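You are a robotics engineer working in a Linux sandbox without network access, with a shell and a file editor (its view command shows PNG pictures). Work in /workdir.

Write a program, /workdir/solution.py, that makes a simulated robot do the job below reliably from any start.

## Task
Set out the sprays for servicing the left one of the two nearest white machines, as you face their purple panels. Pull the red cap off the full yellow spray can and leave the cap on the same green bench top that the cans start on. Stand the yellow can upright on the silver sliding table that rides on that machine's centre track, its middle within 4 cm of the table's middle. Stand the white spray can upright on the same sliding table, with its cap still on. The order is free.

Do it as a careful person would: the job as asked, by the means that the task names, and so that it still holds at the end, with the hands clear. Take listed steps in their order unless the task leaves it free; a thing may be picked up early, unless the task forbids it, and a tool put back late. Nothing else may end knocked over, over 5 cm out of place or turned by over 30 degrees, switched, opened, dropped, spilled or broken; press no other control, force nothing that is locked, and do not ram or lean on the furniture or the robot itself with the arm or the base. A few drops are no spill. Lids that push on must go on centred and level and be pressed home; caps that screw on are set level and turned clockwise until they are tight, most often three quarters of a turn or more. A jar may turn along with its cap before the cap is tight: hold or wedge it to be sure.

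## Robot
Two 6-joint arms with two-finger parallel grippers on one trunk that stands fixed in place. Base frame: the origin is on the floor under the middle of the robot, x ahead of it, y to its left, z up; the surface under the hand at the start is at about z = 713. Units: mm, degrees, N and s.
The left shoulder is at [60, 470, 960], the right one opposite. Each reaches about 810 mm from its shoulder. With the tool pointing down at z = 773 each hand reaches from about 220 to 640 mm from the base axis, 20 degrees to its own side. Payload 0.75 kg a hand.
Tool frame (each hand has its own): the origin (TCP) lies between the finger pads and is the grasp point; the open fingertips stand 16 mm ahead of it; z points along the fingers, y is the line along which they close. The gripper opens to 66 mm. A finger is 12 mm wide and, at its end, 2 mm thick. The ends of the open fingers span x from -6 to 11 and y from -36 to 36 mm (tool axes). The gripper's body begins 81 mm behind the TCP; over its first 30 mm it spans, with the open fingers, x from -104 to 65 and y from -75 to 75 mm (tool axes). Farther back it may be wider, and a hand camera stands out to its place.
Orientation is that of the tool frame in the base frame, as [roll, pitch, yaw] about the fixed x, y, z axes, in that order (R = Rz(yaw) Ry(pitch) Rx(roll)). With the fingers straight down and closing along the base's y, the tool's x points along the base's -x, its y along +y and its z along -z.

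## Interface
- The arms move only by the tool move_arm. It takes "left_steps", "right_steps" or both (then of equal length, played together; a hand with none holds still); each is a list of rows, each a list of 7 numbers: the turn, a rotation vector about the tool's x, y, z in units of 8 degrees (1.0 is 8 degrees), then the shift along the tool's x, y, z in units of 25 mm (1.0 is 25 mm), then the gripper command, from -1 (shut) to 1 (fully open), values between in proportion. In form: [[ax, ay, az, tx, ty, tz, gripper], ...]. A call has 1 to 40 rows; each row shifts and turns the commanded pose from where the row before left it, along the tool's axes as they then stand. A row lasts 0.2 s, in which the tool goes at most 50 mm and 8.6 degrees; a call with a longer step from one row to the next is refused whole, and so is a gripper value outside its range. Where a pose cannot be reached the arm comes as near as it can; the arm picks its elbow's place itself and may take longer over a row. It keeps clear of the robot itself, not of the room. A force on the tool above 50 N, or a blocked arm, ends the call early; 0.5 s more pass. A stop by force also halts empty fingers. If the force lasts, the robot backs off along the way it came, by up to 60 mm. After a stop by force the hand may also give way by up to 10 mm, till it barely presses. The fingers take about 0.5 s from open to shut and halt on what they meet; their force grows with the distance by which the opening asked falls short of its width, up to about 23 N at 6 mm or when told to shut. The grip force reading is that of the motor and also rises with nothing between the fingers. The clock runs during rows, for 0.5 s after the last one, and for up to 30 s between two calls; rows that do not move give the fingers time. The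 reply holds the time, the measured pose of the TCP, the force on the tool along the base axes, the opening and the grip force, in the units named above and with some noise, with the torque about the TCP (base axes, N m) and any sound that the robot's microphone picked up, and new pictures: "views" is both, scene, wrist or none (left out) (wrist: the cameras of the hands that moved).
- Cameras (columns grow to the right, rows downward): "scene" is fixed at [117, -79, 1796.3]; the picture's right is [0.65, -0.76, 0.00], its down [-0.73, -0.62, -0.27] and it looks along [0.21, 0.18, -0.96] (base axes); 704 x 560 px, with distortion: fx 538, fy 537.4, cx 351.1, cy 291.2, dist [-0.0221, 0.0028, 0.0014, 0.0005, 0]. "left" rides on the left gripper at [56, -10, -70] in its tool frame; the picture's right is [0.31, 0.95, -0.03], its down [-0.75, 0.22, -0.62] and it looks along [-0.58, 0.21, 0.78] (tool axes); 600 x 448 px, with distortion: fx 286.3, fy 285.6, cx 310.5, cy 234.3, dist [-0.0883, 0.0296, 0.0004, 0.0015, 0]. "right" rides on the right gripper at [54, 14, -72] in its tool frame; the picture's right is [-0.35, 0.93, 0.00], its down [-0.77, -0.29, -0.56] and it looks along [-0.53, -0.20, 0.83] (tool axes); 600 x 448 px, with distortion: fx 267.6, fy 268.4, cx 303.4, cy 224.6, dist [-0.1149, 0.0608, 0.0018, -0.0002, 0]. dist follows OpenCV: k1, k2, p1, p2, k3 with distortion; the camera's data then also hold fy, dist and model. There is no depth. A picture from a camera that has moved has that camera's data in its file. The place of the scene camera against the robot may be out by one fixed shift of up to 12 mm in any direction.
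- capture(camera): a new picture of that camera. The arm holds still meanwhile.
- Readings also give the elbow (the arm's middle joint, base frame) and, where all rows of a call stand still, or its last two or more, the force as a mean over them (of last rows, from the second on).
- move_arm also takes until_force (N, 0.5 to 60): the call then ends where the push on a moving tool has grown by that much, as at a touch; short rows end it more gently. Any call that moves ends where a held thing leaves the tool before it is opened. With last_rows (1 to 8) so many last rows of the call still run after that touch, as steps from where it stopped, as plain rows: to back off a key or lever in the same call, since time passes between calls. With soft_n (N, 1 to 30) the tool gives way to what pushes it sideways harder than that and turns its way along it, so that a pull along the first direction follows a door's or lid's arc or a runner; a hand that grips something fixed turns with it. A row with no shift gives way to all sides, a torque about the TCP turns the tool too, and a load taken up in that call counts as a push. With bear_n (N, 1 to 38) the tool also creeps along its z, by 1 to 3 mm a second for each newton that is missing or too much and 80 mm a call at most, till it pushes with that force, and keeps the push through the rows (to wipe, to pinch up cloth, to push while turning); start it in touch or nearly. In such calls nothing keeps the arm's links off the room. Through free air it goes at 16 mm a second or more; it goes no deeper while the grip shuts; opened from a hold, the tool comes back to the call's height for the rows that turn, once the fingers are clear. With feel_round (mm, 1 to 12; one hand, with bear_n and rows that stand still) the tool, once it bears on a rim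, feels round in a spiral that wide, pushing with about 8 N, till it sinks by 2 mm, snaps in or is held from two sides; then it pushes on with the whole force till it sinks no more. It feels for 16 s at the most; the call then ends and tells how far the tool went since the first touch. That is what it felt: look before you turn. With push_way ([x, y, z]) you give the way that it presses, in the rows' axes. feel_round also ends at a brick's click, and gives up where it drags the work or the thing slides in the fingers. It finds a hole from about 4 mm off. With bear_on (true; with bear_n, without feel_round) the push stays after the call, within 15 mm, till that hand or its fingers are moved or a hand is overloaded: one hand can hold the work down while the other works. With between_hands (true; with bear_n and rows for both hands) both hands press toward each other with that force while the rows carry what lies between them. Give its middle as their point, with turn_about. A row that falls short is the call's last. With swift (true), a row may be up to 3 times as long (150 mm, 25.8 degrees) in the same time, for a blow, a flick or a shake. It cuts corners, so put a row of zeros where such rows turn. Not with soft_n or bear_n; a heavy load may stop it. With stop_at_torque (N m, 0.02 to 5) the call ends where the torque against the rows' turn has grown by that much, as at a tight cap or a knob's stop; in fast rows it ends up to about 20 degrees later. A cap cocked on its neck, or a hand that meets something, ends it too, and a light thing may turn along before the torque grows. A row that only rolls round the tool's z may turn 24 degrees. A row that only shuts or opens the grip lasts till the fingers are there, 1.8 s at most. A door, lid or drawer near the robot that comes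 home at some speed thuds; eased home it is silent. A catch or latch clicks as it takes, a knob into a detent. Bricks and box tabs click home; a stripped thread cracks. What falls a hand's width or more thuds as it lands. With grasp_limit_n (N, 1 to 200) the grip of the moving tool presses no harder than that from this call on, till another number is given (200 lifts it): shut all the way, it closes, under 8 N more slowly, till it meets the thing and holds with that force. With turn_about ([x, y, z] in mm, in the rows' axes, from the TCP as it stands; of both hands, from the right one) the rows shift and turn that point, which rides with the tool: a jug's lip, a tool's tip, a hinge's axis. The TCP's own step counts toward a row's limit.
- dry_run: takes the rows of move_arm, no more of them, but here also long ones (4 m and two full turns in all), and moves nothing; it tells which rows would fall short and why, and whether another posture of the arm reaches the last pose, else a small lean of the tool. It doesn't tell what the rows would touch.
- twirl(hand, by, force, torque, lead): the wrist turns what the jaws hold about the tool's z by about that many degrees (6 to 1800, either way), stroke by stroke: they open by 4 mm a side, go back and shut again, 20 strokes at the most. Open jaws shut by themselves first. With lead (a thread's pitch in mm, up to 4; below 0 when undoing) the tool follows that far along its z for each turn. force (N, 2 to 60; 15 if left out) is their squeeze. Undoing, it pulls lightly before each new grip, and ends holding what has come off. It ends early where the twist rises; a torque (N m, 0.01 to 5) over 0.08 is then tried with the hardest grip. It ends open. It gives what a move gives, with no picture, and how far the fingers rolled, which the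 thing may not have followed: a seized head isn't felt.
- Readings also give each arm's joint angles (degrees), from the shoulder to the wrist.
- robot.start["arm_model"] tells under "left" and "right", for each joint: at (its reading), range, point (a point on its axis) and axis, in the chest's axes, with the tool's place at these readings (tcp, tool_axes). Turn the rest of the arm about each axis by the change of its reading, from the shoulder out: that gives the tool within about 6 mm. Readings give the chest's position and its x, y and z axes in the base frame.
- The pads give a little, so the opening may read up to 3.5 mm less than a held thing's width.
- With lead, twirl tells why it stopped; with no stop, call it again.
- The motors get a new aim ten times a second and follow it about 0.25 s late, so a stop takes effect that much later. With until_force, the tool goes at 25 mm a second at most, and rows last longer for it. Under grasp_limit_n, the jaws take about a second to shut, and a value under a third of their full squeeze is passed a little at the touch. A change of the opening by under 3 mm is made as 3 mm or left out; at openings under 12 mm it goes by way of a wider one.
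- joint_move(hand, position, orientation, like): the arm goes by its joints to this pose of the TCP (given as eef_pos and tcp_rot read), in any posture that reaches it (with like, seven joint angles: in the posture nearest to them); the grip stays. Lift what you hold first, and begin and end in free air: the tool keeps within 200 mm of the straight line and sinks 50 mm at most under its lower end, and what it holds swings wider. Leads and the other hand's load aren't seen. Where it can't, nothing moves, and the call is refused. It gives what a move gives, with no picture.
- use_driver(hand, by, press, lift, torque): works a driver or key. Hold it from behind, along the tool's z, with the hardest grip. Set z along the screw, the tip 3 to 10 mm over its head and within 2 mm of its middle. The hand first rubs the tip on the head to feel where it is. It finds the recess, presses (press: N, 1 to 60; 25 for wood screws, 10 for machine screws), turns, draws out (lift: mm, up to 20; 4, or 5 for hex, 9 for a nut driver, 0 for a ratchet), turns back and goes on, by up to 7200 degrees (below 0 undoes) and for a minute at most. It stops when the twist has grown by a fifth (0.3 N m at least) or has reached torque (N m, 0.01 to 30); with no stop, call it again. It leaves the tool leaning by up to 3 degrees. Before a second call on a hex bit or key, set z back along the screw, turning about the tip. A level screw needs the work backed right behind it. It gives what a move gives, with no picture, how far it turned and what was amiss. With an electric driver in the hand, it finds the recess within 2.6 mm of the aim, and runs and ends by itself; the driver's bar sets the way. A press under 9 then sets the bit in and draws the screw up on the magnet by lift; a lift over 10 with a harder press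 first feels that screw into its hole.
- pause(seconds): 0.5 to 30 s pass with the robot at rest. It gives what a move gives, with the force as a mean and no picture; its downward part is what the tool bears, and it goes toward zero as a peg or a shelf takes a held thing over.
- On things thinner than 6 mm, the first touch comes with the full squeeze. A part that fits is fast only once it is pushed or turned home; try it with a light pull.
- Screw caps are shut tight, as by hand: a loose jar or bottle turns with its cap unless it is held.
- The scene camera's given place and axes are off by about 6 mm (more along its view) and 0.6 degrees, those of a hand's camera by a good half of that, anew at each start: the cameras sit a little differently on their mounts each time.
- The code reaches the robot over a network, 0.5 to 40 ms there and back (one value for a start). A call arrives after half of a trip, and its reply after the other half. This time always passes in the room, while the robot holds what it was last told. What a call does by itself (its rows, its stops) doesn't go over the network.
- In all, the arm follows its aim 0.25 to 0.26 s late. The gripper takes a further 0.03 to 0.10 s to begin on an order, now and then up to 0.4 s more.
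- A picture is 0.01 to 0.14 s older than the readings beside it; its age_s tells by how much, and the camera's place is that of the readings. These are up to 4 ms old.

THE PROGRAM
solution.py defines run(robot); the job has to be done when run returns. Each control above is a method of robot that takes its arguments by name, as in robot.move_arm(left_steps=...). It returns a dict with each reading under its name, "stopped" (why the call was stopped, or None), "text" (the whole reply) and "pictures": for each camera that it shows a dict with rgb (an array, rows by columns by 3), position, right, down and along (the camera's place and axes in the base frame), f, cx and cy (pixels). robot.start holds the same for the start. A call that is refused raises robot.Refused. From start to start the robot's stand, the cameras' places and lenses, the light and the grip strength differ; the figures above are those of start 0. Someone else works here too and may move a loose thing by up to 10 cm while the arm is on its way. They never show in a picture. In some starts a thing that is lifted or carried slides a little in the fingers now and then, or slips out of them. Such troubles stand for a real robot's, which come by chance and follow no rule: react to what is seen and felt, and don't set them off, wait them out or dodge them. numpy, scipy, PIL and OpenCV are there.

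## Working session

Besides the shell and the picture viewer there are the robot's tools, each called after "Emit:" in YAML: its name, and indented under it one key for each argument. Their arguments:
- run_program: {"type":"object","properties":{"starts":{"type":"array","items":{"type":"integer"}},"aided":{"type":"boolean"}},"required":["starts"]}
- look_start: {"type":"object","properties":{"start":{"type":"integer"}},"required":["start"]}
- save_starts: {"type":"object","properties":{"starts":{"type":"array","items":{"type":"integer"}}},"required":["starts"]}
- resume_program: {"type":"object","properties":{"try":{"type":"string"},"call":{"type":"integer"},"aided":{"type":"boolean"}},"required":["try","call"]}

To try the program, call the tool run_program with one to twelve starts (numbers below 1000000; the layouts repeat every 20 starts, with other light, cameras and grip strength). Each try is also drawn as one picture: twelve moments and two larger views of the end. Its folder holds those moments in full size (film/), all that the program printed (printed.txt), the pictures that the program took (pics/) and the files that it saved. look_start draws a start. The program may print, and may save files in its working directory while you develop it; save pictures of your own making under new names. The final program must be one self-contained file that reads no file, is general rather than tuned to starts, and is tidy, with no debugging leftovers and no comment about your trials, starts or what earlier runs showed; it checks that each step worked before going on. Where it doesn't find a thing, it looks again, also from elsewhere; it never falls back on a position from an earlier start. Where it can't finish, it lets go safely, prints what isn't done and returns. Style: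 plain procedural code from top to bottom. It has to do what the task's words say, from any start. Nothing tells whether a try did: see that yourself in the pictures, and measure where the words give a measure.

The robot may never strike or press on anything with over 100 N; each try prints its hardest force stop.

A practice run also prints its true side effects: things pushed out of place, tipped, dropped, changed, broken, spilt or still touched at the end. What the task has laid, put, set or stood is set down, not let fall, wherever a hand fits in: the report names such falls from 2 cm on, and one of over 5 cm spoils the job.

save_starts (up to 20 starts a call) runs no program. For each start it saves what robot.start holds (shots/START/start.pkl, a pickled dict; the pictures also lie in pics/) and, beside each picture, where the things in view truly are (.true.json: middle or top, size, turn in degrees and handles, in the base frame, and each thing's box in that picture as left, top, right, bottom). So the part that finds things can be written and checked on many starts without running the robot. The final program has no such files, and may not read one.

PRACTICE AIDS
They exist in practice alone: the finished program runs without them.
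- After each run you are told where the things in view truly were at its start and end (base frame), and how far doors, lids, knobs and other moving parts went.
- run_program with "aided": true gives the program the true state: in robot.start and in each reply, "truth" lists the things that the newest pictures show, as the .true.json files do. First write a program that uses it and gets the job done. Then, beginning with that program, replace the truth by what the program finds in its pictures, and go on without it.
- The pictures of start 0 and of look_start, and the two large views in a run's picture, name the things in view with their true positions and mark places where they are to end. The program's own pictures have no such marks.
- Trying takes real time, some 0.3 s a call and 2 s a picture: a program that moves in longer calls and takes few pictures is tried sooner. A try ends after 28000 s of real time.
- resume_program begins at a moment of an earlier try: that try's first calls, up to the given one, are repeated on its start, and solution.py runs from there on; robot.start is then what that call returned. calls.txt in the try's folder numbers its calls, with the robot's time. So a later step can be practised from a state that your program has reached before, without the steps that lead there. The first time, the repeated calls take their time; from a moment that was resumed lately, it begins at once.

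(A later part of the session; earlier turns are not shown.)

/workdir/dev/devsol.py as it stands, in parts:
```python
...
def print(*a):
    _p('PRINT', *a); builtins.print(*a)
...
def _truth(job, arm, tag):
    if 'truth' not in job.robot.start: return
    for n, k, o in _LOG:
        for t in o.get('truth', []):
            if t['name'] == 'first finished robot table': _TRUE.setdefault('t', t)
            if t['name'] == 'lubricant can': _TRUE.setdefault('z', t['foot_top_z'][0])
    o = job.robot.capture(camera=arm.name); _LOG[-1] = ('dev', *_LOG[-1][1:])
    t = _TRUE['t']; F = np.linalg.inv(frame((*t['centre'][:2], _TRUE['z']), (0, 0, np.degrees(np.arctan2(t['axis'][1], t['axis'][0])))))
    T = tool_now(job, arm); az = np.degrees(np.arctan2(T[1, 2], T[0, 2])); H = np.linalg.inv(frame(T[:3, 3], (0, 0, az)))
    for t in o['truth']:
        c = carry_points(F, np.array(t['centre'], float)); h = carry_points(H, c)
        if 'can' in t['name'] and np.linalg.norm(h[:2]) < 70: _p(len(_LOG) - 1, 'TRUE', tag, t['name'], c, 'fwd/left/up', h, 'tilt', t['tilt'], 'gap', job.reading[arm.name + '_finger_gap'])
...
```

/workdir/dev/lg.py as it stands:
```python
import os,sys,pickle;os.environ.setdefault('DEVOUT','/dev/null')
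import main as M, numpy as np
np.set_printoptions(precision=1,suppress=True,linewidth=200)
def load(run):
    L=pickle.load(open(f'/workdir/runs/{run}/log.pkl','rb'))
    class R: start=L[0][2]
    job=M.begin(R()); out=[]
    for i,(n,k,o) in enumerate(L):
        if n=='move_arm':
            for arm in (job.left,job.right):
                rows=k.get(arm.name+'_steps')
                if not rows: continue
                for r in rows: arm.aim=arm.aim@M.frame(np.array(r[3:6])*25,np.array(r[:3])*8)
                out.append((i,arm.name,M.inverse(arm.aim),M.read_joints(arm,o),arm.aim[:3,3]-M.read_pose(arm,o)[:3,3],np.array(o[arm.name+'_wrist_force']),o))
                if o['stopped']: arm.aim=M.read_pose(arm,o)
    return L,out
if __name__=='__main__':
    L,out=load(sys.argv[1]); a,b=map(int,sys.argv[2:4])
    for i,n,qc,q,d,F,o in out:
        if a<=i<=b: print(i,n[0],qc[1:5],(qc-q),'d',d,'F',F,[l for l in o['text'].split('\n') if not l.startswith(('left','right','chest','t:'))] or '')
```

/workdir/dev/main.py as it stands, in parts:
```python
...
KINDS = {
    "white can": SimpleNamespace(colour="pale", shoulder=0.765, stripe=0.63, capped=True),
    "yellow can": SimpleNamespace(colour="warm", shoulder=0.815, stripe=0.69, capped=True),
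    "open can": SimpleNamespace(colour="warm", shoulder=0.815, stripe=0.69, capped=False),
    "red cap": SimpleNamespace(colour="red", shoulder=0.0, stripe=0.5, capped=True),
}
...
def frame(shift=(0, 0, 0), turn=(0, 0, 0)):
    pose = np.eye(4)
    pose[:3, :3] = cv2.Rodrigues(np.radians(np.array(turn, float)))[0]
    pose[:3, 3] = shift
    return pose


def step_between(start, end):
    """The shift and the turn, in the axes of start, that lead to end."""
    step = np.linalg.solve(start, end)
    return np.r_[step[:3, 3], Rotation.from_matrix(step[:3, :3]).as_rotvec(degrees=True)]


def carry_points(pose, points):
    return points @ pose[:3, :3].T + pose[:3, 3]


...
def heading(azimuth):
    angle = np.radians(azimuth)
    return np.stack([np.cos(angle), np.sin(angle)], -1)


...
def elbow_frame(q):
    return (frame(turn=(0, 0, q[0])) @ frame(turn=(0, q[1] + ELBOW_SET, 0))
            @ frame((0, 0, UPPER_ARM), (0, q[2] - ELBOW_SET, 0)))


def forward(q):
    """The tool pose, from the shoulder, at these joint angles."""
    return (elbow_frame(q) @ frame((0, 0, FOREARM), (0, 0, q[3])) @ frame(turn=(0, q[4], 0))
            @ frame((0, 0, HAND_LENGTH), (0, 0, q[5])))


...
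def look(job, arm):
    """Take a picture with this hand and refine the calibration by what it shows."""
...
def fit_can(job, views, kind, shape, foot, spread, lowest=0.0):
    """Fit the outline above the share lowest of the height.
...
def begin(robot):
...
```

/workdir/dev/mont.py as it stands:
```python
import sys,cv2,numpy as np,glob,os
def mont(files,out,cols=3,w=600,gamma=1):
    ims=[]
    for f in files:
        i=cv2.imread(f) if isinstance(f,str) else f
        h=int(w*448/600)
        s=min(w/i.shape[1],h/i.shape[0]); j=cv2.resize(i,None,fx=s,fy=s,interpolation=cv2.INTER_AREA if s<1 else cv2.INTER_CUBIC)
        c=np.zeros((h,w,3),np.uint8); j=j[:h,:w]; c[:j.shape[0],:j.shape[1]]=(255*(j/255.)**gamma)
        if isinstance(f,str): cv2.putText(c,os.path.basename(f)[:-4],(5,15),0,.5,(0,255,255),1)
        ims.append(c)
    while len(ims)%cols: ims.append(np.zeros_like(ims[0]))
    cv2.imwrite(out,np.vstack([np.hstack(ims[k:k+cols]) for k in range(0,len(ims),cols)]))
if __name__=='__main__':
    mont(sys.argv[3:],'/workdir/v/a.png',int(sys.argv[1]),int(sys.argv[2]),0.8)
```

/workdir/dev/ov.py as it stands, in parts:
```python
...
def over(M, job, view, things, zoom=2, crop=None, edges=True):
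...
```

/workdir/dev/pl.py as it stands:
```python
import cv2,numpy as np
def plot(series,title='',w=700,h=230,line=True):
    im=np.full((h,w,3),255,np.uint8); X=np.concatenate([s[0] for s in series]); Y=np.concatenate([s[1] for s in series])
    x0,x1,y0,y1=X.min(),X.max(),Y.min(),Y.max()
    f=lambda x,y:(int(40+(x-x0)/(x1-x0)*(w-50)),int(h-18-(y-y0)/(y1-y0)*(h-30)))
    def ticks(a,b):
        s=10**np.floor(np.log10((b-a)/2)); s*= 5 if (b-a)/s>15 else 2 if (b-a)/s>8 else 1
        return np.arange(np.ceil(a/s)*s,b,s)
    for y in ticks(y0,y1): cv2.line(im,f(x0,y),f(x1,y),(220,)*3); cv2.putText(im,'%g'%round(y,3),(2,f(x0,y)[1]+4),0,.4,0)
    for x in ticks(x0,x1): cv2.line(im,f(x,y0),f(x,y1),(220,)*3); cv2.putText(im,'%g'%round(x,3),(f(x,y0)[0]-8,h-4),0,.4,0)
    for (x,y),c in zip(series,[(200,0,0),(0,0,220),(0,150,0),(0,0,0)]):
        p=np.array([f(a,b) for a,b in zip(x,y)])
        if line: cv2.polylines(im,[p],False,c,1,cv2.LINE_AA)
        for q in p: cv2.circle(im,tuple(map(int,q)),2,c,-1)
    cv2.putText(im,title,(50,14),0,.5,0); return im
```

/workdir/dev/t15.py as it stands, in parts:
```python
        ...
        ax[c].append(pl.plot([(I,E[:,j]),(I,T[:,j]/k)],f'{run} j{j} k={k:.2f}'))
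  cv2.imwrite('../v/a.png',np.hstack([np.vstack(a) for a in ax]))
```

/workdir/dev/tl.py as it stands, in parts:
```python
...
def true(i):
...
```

View /workdir/v/a.png

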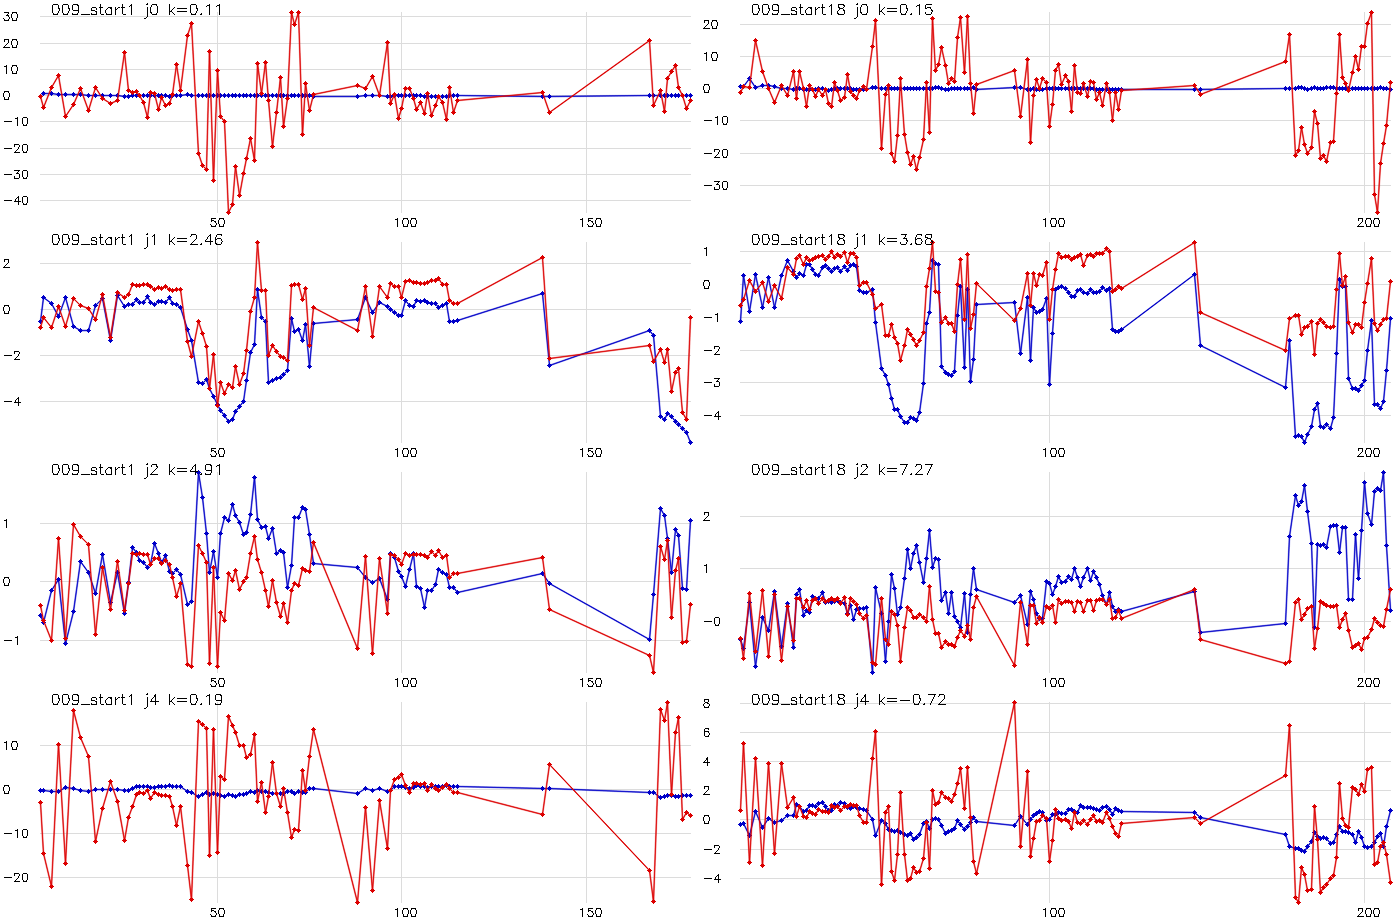

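```bash
cd /workdir/dev && cat > t16.py <<'E'
from lg import *
L,out=load(sys.argv[1]); a,b=map(int,sys.argv[2:4])
for i,n,qc,q,d,F,o in out:
    if a<=i<=b:
        A,B=M.forward(qc),M.forward(q); r=lambda T:np.hypot(*T[:2,3])
        rad=B[:2,3]/r(B)
        print(i,len(L[i][1][n+'_steps']),o['t'],'cmd r,z %.0f %.0f'%(r(A),A[2,3]),'meas %.1f %.1f'%(r(B),B[2,3]),'q',q[[1,2,4]],'rot',M.step_between(B,A)[3:],'Fr,z %.0f %.0f'%(F[:2]@rad,F[2]),o[n+'_finger_gap'])
E
python3 t16.py 009_start18 175 208; python3 t16.py 009_start1 43 62
```

```text
175 40 254.0 cmd r,z 665 274 meas 677.6 233.4 q [29.2 50.3 32.9] rot [-0.5 -4.   0.5] Fr,z -4 -13 60.5
176 14 257.3 cmd r,z 702 275 meas 706.5 261.3 q [40.  27.3 38.1] rot [-0.2 -1.9 -0.4] Fr,z -31 -18 60.5
178 2 258.3 cmd r,z 689 286 meas 706.4 242.0 q [36.8 36.8 32.5] rot [ 0.1 -4.5  0.4] Fr,z 40 10 60.3
179 1 259.0 cmd r,z 687 288 meas 705.3 243.3 q [36.4 37.4 32.2] rot [-0.3 -4.6  0.1] Fr,z 42 10 60.3
180 1 259.7 cmd r,z 687 289 meas 704.7 243.5 q [36.3 37.6 32.2] rot [-0.3 -4.7  0.1] Fr,z 31 3 60.3
181 1 260.4 cmd r,z 686 289 meas 704.7 244.1 q [36.2 37.7 32.1] rot [-0.4 -4.5  0.2] Fr,z 33 5 60.3
182 1 261.2 cmd r,z 686 289 meas 704.0 244.1 q [35.8 38.4 31.6] rot [-0.2 -4.3  0.4] Fr,z 38 7 60.3
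183 1 262.1 cmd r,z 685 295 meas 702.8 249.1 q [35.4 38.7 31. ] rot [-0.1 -4.4  0.3] Fr,z 38 8 60.3
184 2 263.1 cmd r,z 683 305 meas 701.2 255.2 q [34.8 39.1 30.2] rot [-0.4 -4.8  0.4] Fr,z 13 -6 60.3
185 3 264.2 cmd r,z 688 282 meas 703.2 245.2 q [35.  40.4 29.6] rot [ 0.  -3.5  0.1] Fr,z 13 -2 60.3
186 1 264.9 cmd r,z 685 288 meas 702.7 243.2 q [34.5 41.8 28.6] rot [-0.1 -4.2  0.4] Fr,z 40 9 60.3
187 1 265.6 cmd r,z 684 286 meas 702.5 241.1 q [34.1 43.1 27.5] rot [-0.1 -4.3  0.6] Fr,z 39 8 60.3
188 1 266.3 cmd r,z 684 283 meas 701.9 238.1 q [33.6 44.4 26.6] rot [-0.1 -4.4  0.4] Fr,z 38 7 60.3
189 1 267.1 cmd r,z 684 280 meas 701.9 235.3 q [33.5 45.2 26.1] rot [-0.2 -4.5  0.5] Fr,z 37 6 60.3
190 1 267.8 cmd r,z 684 275 meas 700.6 235.0 q [32.8 46.6 25.1] rot [-0.2 -4.1  0.3] Fr,z 36 6 60.3
191 3 268.9 cmd r,z 693 250 meas 700.3 235.4 q [32.4 47.9 23.6] rot [-0.2 -1.5 -0. ] Fr,z 16 4 60.3
192 3 270.0 cmd r,z 707 222 meas 706.0 233.3 q [34.6 43.8 26.2] rot [0.  0.9 0. ] Fr,z -24 -3 60.3
193 4 272.6 cmd r,z 707 222 meas 706.3 234.3 q [34.8 43.3 26.5] rot [-0.3  1.   0.2] Fr,z 3 1 64.2
194 4 273.9 cmd r,z 707 222 meas 706.3 234.3 q [34.8 43.3 26.5] rot [-0.3  1.   0.2] Fr,z 3 3 64.2
195 4 275.2 cmd r,z 696 259 meas 707.0 224.4 q [34.7 44.8 25.9] rot [-0.4 -3.3 -0. ] Fr,z 11 -3 64.5
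196 3 276.3 cmd r,z 693 287 meas 706.6 247.6 q [34.8 42.3 25.3] rot [-0.3 -3.8  0.2] Fr,z 1 -7 64.5
197 1 277.1 cmd r,z 693 285 meas 705.8 254.6 q [34.6 41.8 25.1] rot [-0.2 -3.2 -0.1] Fr,z -2 -7 64.5
198 1 278.1 cmd r,z 692 297 meas 706.4 261.2 q [34.6 41.7 23.7] rot [-0.  -3.4  0.2] Fr,z 0 -6 64.5
199 2 279.0 cmd r,z 689 317 meas 702.3 289.5 q [34.4 38.7 23.6] rot [-0.1 -2.8  0.1] Fr,z -6 -10 64.2
200 1 279.7 cmd r,z 690 315 meas 701.2 294.4 q [34.3 38.2 23.6] rot [-0.1 -2.5 -0.2] Fr,z -9 -7 64.2
201 1 280.4 cmd r,z 693 315 meas 700.5 300.4 q [34.3 37.9 23.1] rot [-0.5 -2.  -0.2] Fr,z -18 -7 64.2
202 2 281.3 cmd r,z 704 307 meas 706.6 301.1 q [36.2 35.2 22.4] rot [-0.  -1.4 -0.3] Fr,z -27 -7 64.2
203 4 282.6 cmd r,z 689 340 meas 705.0 309.4 q [36.1 34.7 21.7] rot [ 0.  -3.  -0.1] Fr,z 32 9 64.2
204 1 283.4 cmd r,z 687 340 meas 703.6 311.5 q [35.7 35.  21.6] rot [ 0.3 -2.7 -0.1] Fr,z 32 7 64.2
205 1 284.1 cmd r,z 686 341 meas 703.5 311.3 q [35.6 35.2 21.6] rot [ 0.2 -2.7 -0.1] Fr,z 23 4 64.2
206 1 284.9 cmd r,z 686 342 meas 700.7 315.5 q [35.3 34.9 22.5] rot [-0.2 -2.8 -0. ] Fr,z 17 2 64.2
207 8 287.0 cmd r,z 596 338 meas 609.9 319.8 q [11.4 70.6 17.8] rot [-0.2 -2.1 -0. ] Fr,z 21 5 64.2
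208 23 292.1 cmd r,z 225 266 meas 232.2 263.8 q [-27.   84.8 104.4] rot [-0.2 -0.2 -0.3] Fr,z 10 11 64.2
43 18 87.4 cmd r,z 726 200 meas 729.6 176.7 q [42.6 36.9 30.4] rot [-0.4 -2.5  0.3] Fr,z -34 -16 52.1
45 2 88.4 cmd r,z 723 187 meas 731.5 156.4 q [42.4 41.2 27.1] rot [-0.2 -3.1 -0.1] Fr,z 32 6 52.1
46 1 89.1 cmd r,z 722 189 meas 730.8 156.8 q [42.  42.  26.6] rot [-0.5 -2.9 -0.2] Fr,z 33 4 52.1
47 1 89.9 cmd r,z 721 191 meas 729.9 156.6 q [41.5 42.9 25.9] rot [-0.4 -2.9 -0.2] Fr,z 33 2 52.1
48 2 90.8 cmd r,z 720 210 meas 729.9 164.5 q [41.5 42.  26.2] rot [-0.7 -4.3  0.3] Fr,z -11 -15 52.1
49 1 91.5 cmd r,z 719 203 meas 729.8 156.6 q [41.5 43.  25.9] rot [-0.9 -4.   0.5] Fr,z 34 1 52.1
50 2 92.5 cmd r,z 718 217 meas 729.9 161.4 q [41.5 42.4 26. ] rot [-0.6 -5.2  0.5] Fr,z -3 -15 52.1
51 1 93.2 cmd r,z 717 216 meas 730.0 161.9 q [41.5 42.3 26.1] rot [-0.5 -5.   0.5] Fr,z 19 -7 52.1
52 1 93.9 cmd r,z 716 216 meas 730.0 162.0 q [41.5 42.2 26.1] rot [-0.5 -5.2  0.5] Fr,z 20 -8 52.1
53 1 94.7 cmd r,z 716 214 meas 730.7 157.2 q [41.5 43.5 24.8] rot [-0.6 -4.9  0.4] Fr,z 46 -0 52.1
54 1 95.4 cmd r,z 715 212 meas 729.5 157.5 q [41.1 44.3 24.5] rot [-0.9 -4.9  0.3] Fr,z 43 -2 52.1
55 1 96.1 cmd r,z 715 209 meas 727.8 157.6 q [40.4 45.7 23.8] rot [-1.1 -4.6  0.4] Fr,z 37 0 52.1
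56 1 96.8 cmd r,z 715 207 meas 727.0 158.1 q [39.9 46.7 22.7] rot [-0.6 -4.6  0.6] Fr,z 34 -3 52.1
57 1 97.6 cmd r,z 714 206 meas 726.0 158.2 q [39.5 47.7 22. ] rot [-0.8 -4.3  0.2] Fr,z 33 -2 52.1
58 2 98.5 cmd r,z 717 194 meas 725.9 158.7 q [39.3 48.4 21.2] rot [-0.5 -3.2  0.3] Fr,z 24 -0 52.1
59 2 99.4 cmd r,z 721 175 meas 726.3 159.2 q [39.2 48.8 20.4] rot [-0.4 -1.1  0.1] Fr,z 19 5 52.1
60 1 100.2 cmd r,z 721 165 meas 725.7 158.5 q [39.1 49.2 20.4] rot [-0.2 -0.6  0.2] Fr,z 22 7 52.1
61 3 101.3 cmd r,z 730 139 meas 728.2 158.1 q [40.1 46.7 22.1] rot [0.3 1.5 0.5] Fr,z -21 5 52.1
62 4 102.6 cmd r,z 730 139 meas 731.0 140.9 q [41.3 46.9 22.3] rot [0.  0.  0.2] Fr,z -4 1 55.9
```

```bash
cd /workdir/dev && cat > t17.py <<'E'
from lg import *
import pl,cv2
D=[]
for run in sys.argv[1:]:
    L,out=load(run); prev={}
    for i,n,qc,q,d,F,o in out:
        rows=L[i][1][n+'_steps']
        if n in prev and len(rows)<=4 and not o['stopped']:
            E=M.elbow_frame(q); T=M.forward(q); W=T[:3,3]-200*T[:3,2]; u=np.r_[M.heading(q[0]),0]
            D.append(np.r_[qc-q,q-prev[n],E[:3,3]@u,W@u,T[:3,3]@u,rows[0][6]<0,sys.argv.index(run)])
        prev[n]=q
D=np.array(D); ims=[]
for j in (1,2,4,0,3,5):
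    e,w,t=D[:,12:15].T
    x={1:.35*e+.45*w+.2*t,2:.65*(w-e)+.35*(t-e)}.get(j,t)
    S=[]
    for ld in (0,1):
      for sg in (-1,1):
        m=(D[:,6+j]*sg>0.25)&(D[:,15]==ld); S.append((x[m],D[m,j]))
    ims.append(pl.plot(S,f'j{j}: blue neg, red pos; loaded: green neg, black pos',700,330,False))
cv2.imwrite('../v/a.png',np.hstack([np.vstack(ims[:3]),np.vstack(ims[3:])]))
E
python3 t17.py 008_start0 009_start1 009_start2 009_start3 009_start18
```

```text
(no output)
```

View /workdir/v/a.png

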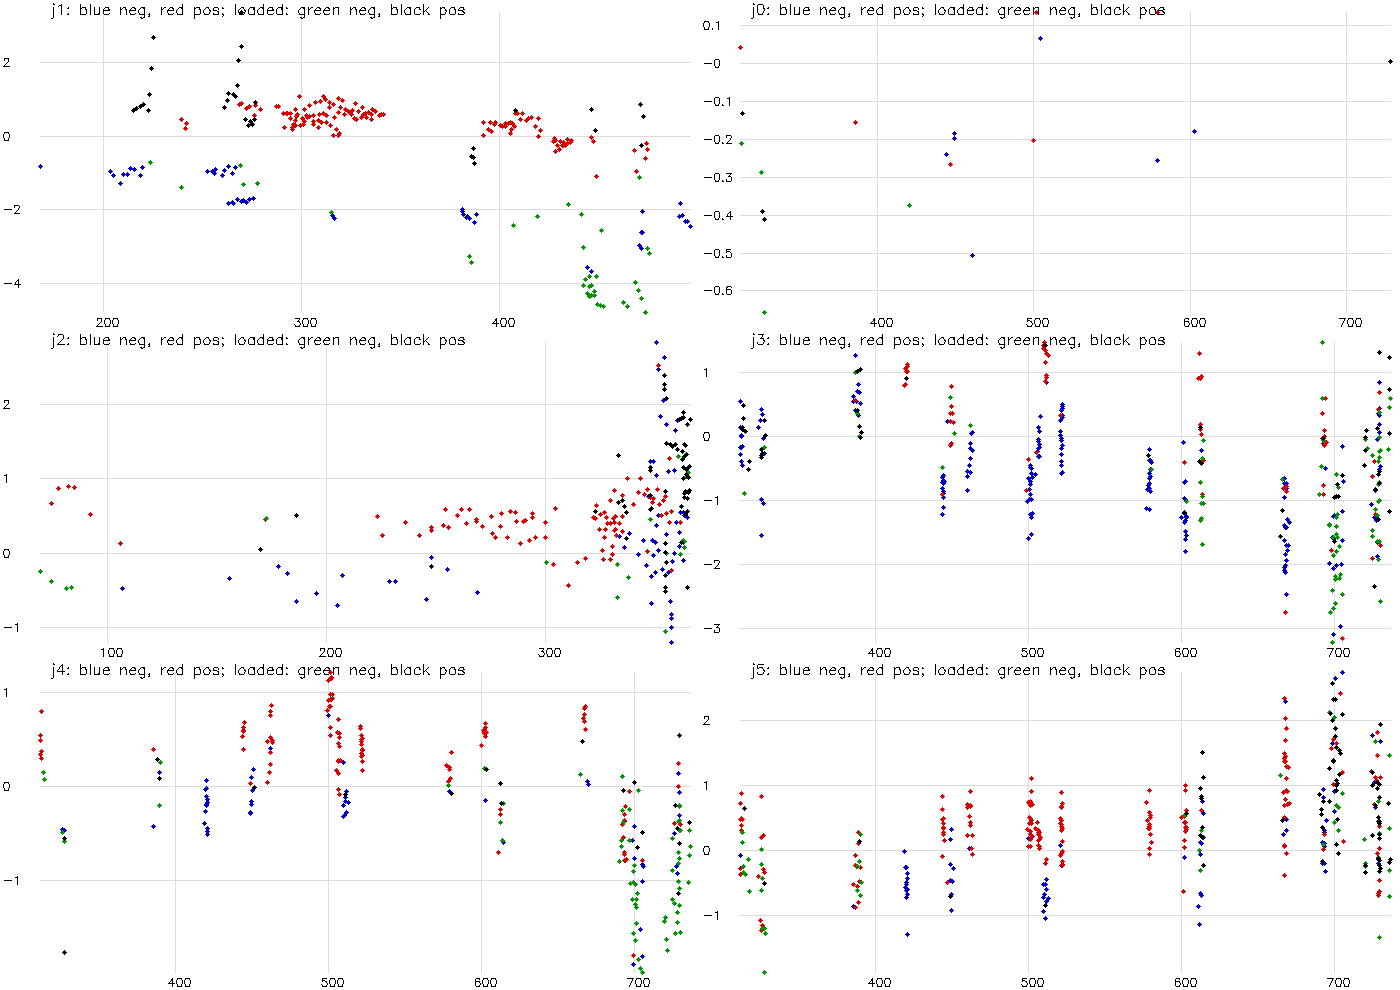

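```bash
cd /workdir/dev && cat > rp.py <<'E'
# replay the pictures of a run through the current vision code
import os,sys,pickle;os.environ.setdefault('DEVOUT','/dev/null')
import main as M, numpy as np, ov, mont, tl
np.set_printoptions(precision=1,suppress=True,linewidth=200)
def replay(run):
    L=pickle.load(open(f'/workdir/runs/{run}/log.pkl','rb'))
    class R:
        start=L[0][2]
        def capture(s,camera): return s.cur
    r=R(); job=M.begin(r)
    for i,(n,k,o) in enumerate(L):
        if n=='capture' and k['camera']!='scene':
            r.cur=o; v=M.look(job,getattr(job,k['camera'])); v.truth=o.get('truth'); yield i,job,v
        elif 'left_eef_pos' in o: job.reading=o
def true_frame(run):
    t=tl.true(int(run.split('start')[1])); return np.linalg.inv(M.frame(t['o'],(0,0,np.degrees(t['yaw'])))),t
E
cat > t18.py <<'E'
from rp import *
ims=[]
for i,job,v in replay('009_start2'):
    if i in (83,85): ims.append(ov.over(M,job,v,[('yellow can',(-282.3,-174.7,28.1,220.6),0,(255,0,0)),('yellow can',(-283,-171,27,223),0,(0,255,0))]))
    if i in (17,19): ims.append(ov.over(M,job,v,[('white can',(-262.5,-27.9,27.9,174.4),0,(255,0,0)),('white can',(-264.5,-23.8,27,174),0,(0,255,0))]))
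    if i>85: break
mont.mont(ims,'../v/a.png',2,800,0.8)
E
python3 t18.py
```

```text
(no output)
```

View /workdir/v/a.png

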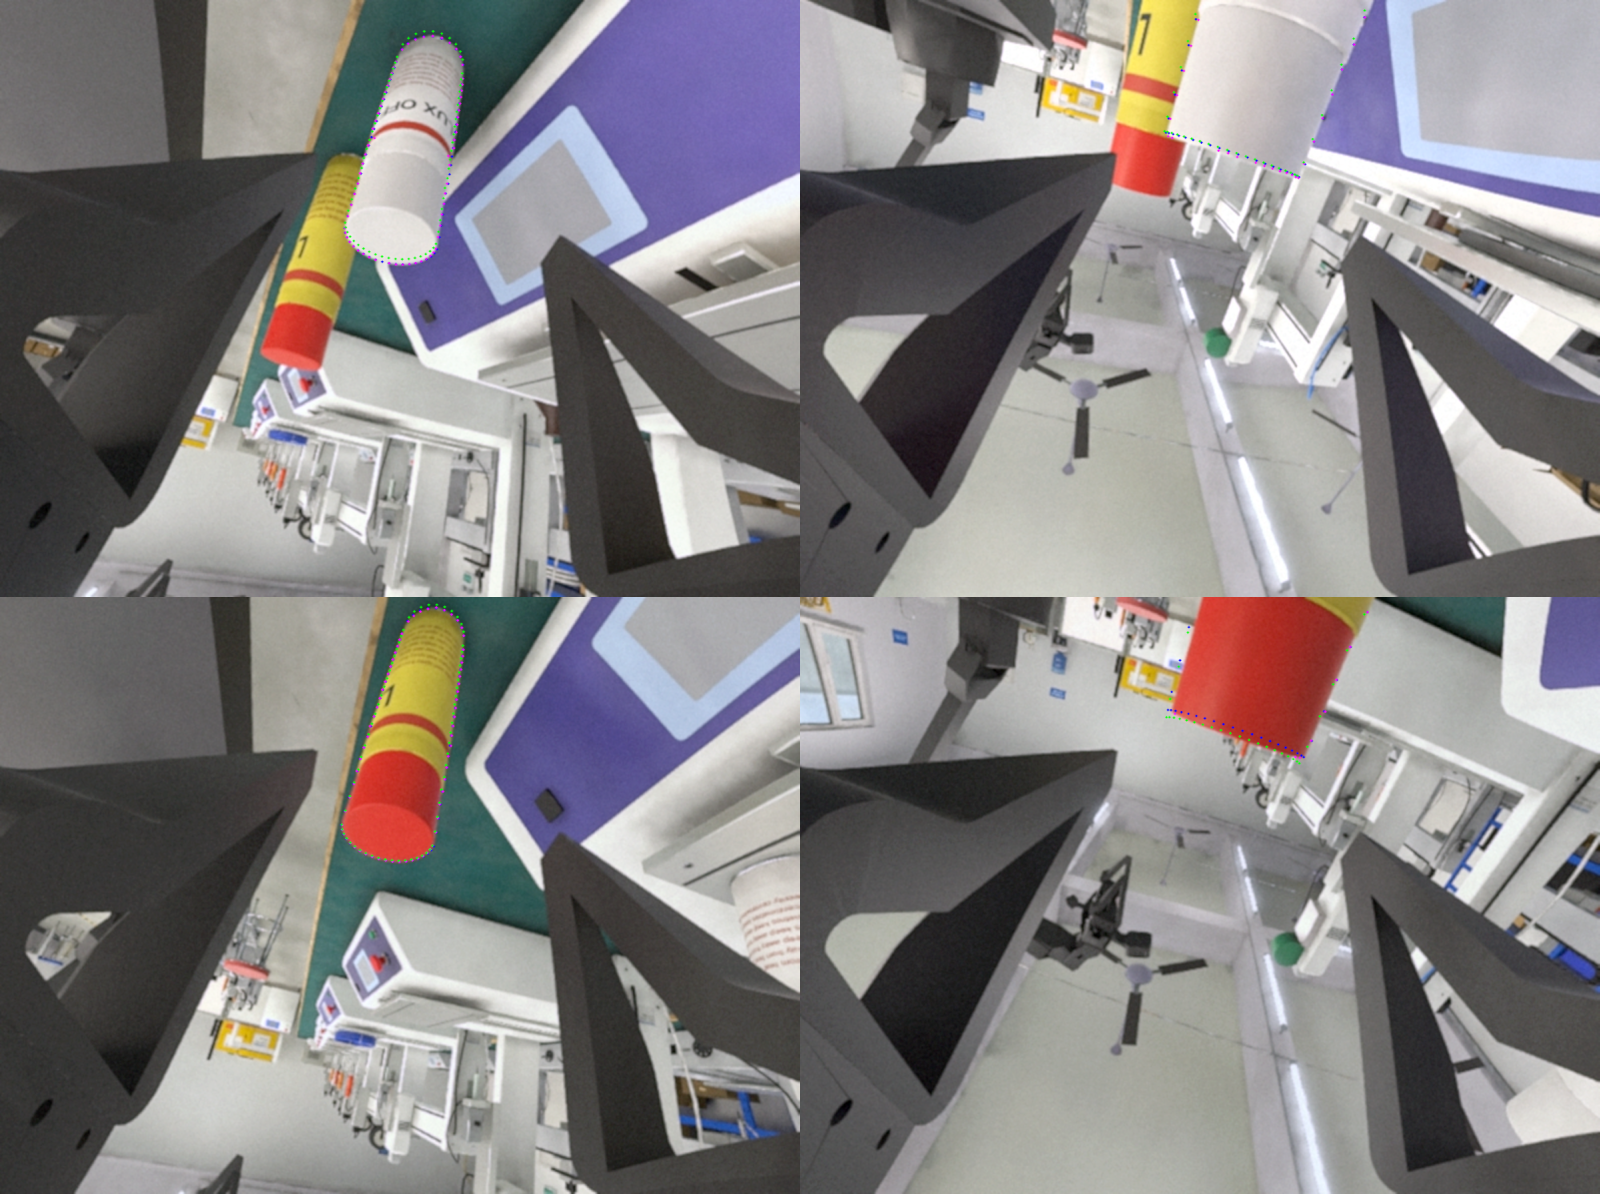

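```bash
cd /workdir/dev && cat > t19.py <<'E'
from rp import *
import copy
for run in ('008_start0','009_start1','009_start2','009_start3','009_start18'):
    F,t=true_frame(run); V=[]
    for i,job,v in replay(run):
        if i>19: break
        V.append(v)
    for name,k in (('white can','W'),('yellow can','Y')):
        p=M.carry_points(F,np.array(t[k]['centre'],float)); z=t[k]['foot_top_z']
        caps=[c for v in V for c in v.truth if c['name']=='can cap' and abs(c['centre'][1]-t[k]['centre'][1])<5]
        sh=np.array([p[0],p[1],t[k]['size'][0]/2,caps[0]['foot_top_z'][1]-z[0]])
        out=f"{run[4:]} {k} {sh} cap {caps[0]['size']} sh {(caps[0]['foot_top_z'][0]-z[0])/sh[3]:.3f} s {job.scale/t['s']:.3f}"
        for g in (1,2.2):
            W=[]
            for v in V[:-1]:
                w=copy.copy(v); w.image=(255*(v.image/255)**g).astype(np.float32); W.append(w)
            s,_,sup=M.fit_can(job,W,M.KINDS[name],sh,0,np.array([10,10,3,10.]))
            out+=f" | {s-sh} {sup.mean():.2f}"
        print(out)
E
python3 t19.py; python3 - <<'E'
import cv2,numpy as np,glob
f=sorted(glob.glob('/workdir/runs/009_start18/pics/*_right.png'));print([x[-13:] for x in f])
f=sorted(glob.glob('/workdir/runs/009_start18/pics/*_left.png'));print([x[-12:] for x in f])
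E
```

```text
start0 W [-264.9  -24.2   29.   175. ] cap [57.0, 56.0, 41.0] sh 0.766 s 0.999 | [-0.3 -1.1  0.6 -0.4] 0.69 | [-0.3 -0.8  0.   0.1] 0.70
start0 Y [-282.8 -172.4   29.   221. ] cap [57.0, 56.0, 41.0] sh 0.814 s 0.999 | [-0.1  0.8  0.3  1.3] 0.62 | [-0.4  1.8  0.1  1.8] 0.60
start1 W [-310.   -24.8   30.   193. ] cap [60.0, 58.0, 46.0] sh 0.762 s 1.002 | [-0.9  0.5  0.8  0.7] 0.71 | [-0.9  0.6  0.3  0.9] 0.72
start1 Y [-316.  -200.8   30.   244. ] cap [60.0, 58.0, 46.0] sh 0.811 s 1.002 | [-1.1 -2.4  1.1  0.1] 0.71 | [-1.3 -1.8  0.6  0.3] 0.67
start2 W [-263.5  -23.9   27.   175. ] cap [54.0, 52.0, 41.0] sh 0.766 s 1.002 | [-0.4 -0.9  0.5  1.6] 0.69 | [-0.4 -0.8  0.1  1.7] 0.70
start2 Y [-282.9 -171.1   27.   221. ] cap [54.0, 52.0, 41.0] sh 0.814 s 1.002 | [-0.  -1.5  0.6  1.5] 0.71 | [ 0.  -1.1  0.2  1.6] 0.69
start3 W [-292.8  -21.5   33.   195. ] cap [66.0, 64.0, 46.0] sh 0.764 s 0.998 | [-0.1 -0.7  0.9  1. ] 0.75 | [-0.1 -0.3  0.3  1.3] 0.75
start3 Y [-295.4 -197.7   33.   246. ] cap [66.0, 64.0, 46.0] sh 0.813 s 0.998 | [ 0.2 -0.5  1.   2.1] 0.60 | [0.3 0.2 0.4 2.5] 0.59
start18 W [-296.9  -11.    34.5  208. ] cap [68.0, 66.0, 49.0] sh 0.764 s 1.000 | [-0.3 -1.   0.5  0.5] 0.93 | [-0.3 -1.   0.3  0.5] 0.93
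start18 Y [-312.1 -195.1   34.5  263. ] cap [68.0, 66.0, 49.0] sh 0.814 s 1.000 | [-0.9 -0.9  0.5  2.1] 0.67 | [-0.9 -0.8  0.3  2. ] 0.67
['000_right.png', '096_right.png', '098_right.png', '101_right.png', '103_right.png', '105_right.png', '149_right.png', '151_right.png', '169_right.png', '177_right.png']
['000_left.png', '005_left.png', '008_left.png', '010_left.png', '013_left.png', '016_left.png', '018_left.png', '021_left.png', '023_left.png', '052_left.png', '056_left.png', '109_left.png', '112_left.png', '147_left.png', '205_left.png']
```

```bash
cd /workdir; P=runs/009_start18; python3 dev/mont.py 3 560 $P/pics/{056_left,205_left,151_right,177_right,109_left}.png $P/film/11*
```

```text
(no output)
```

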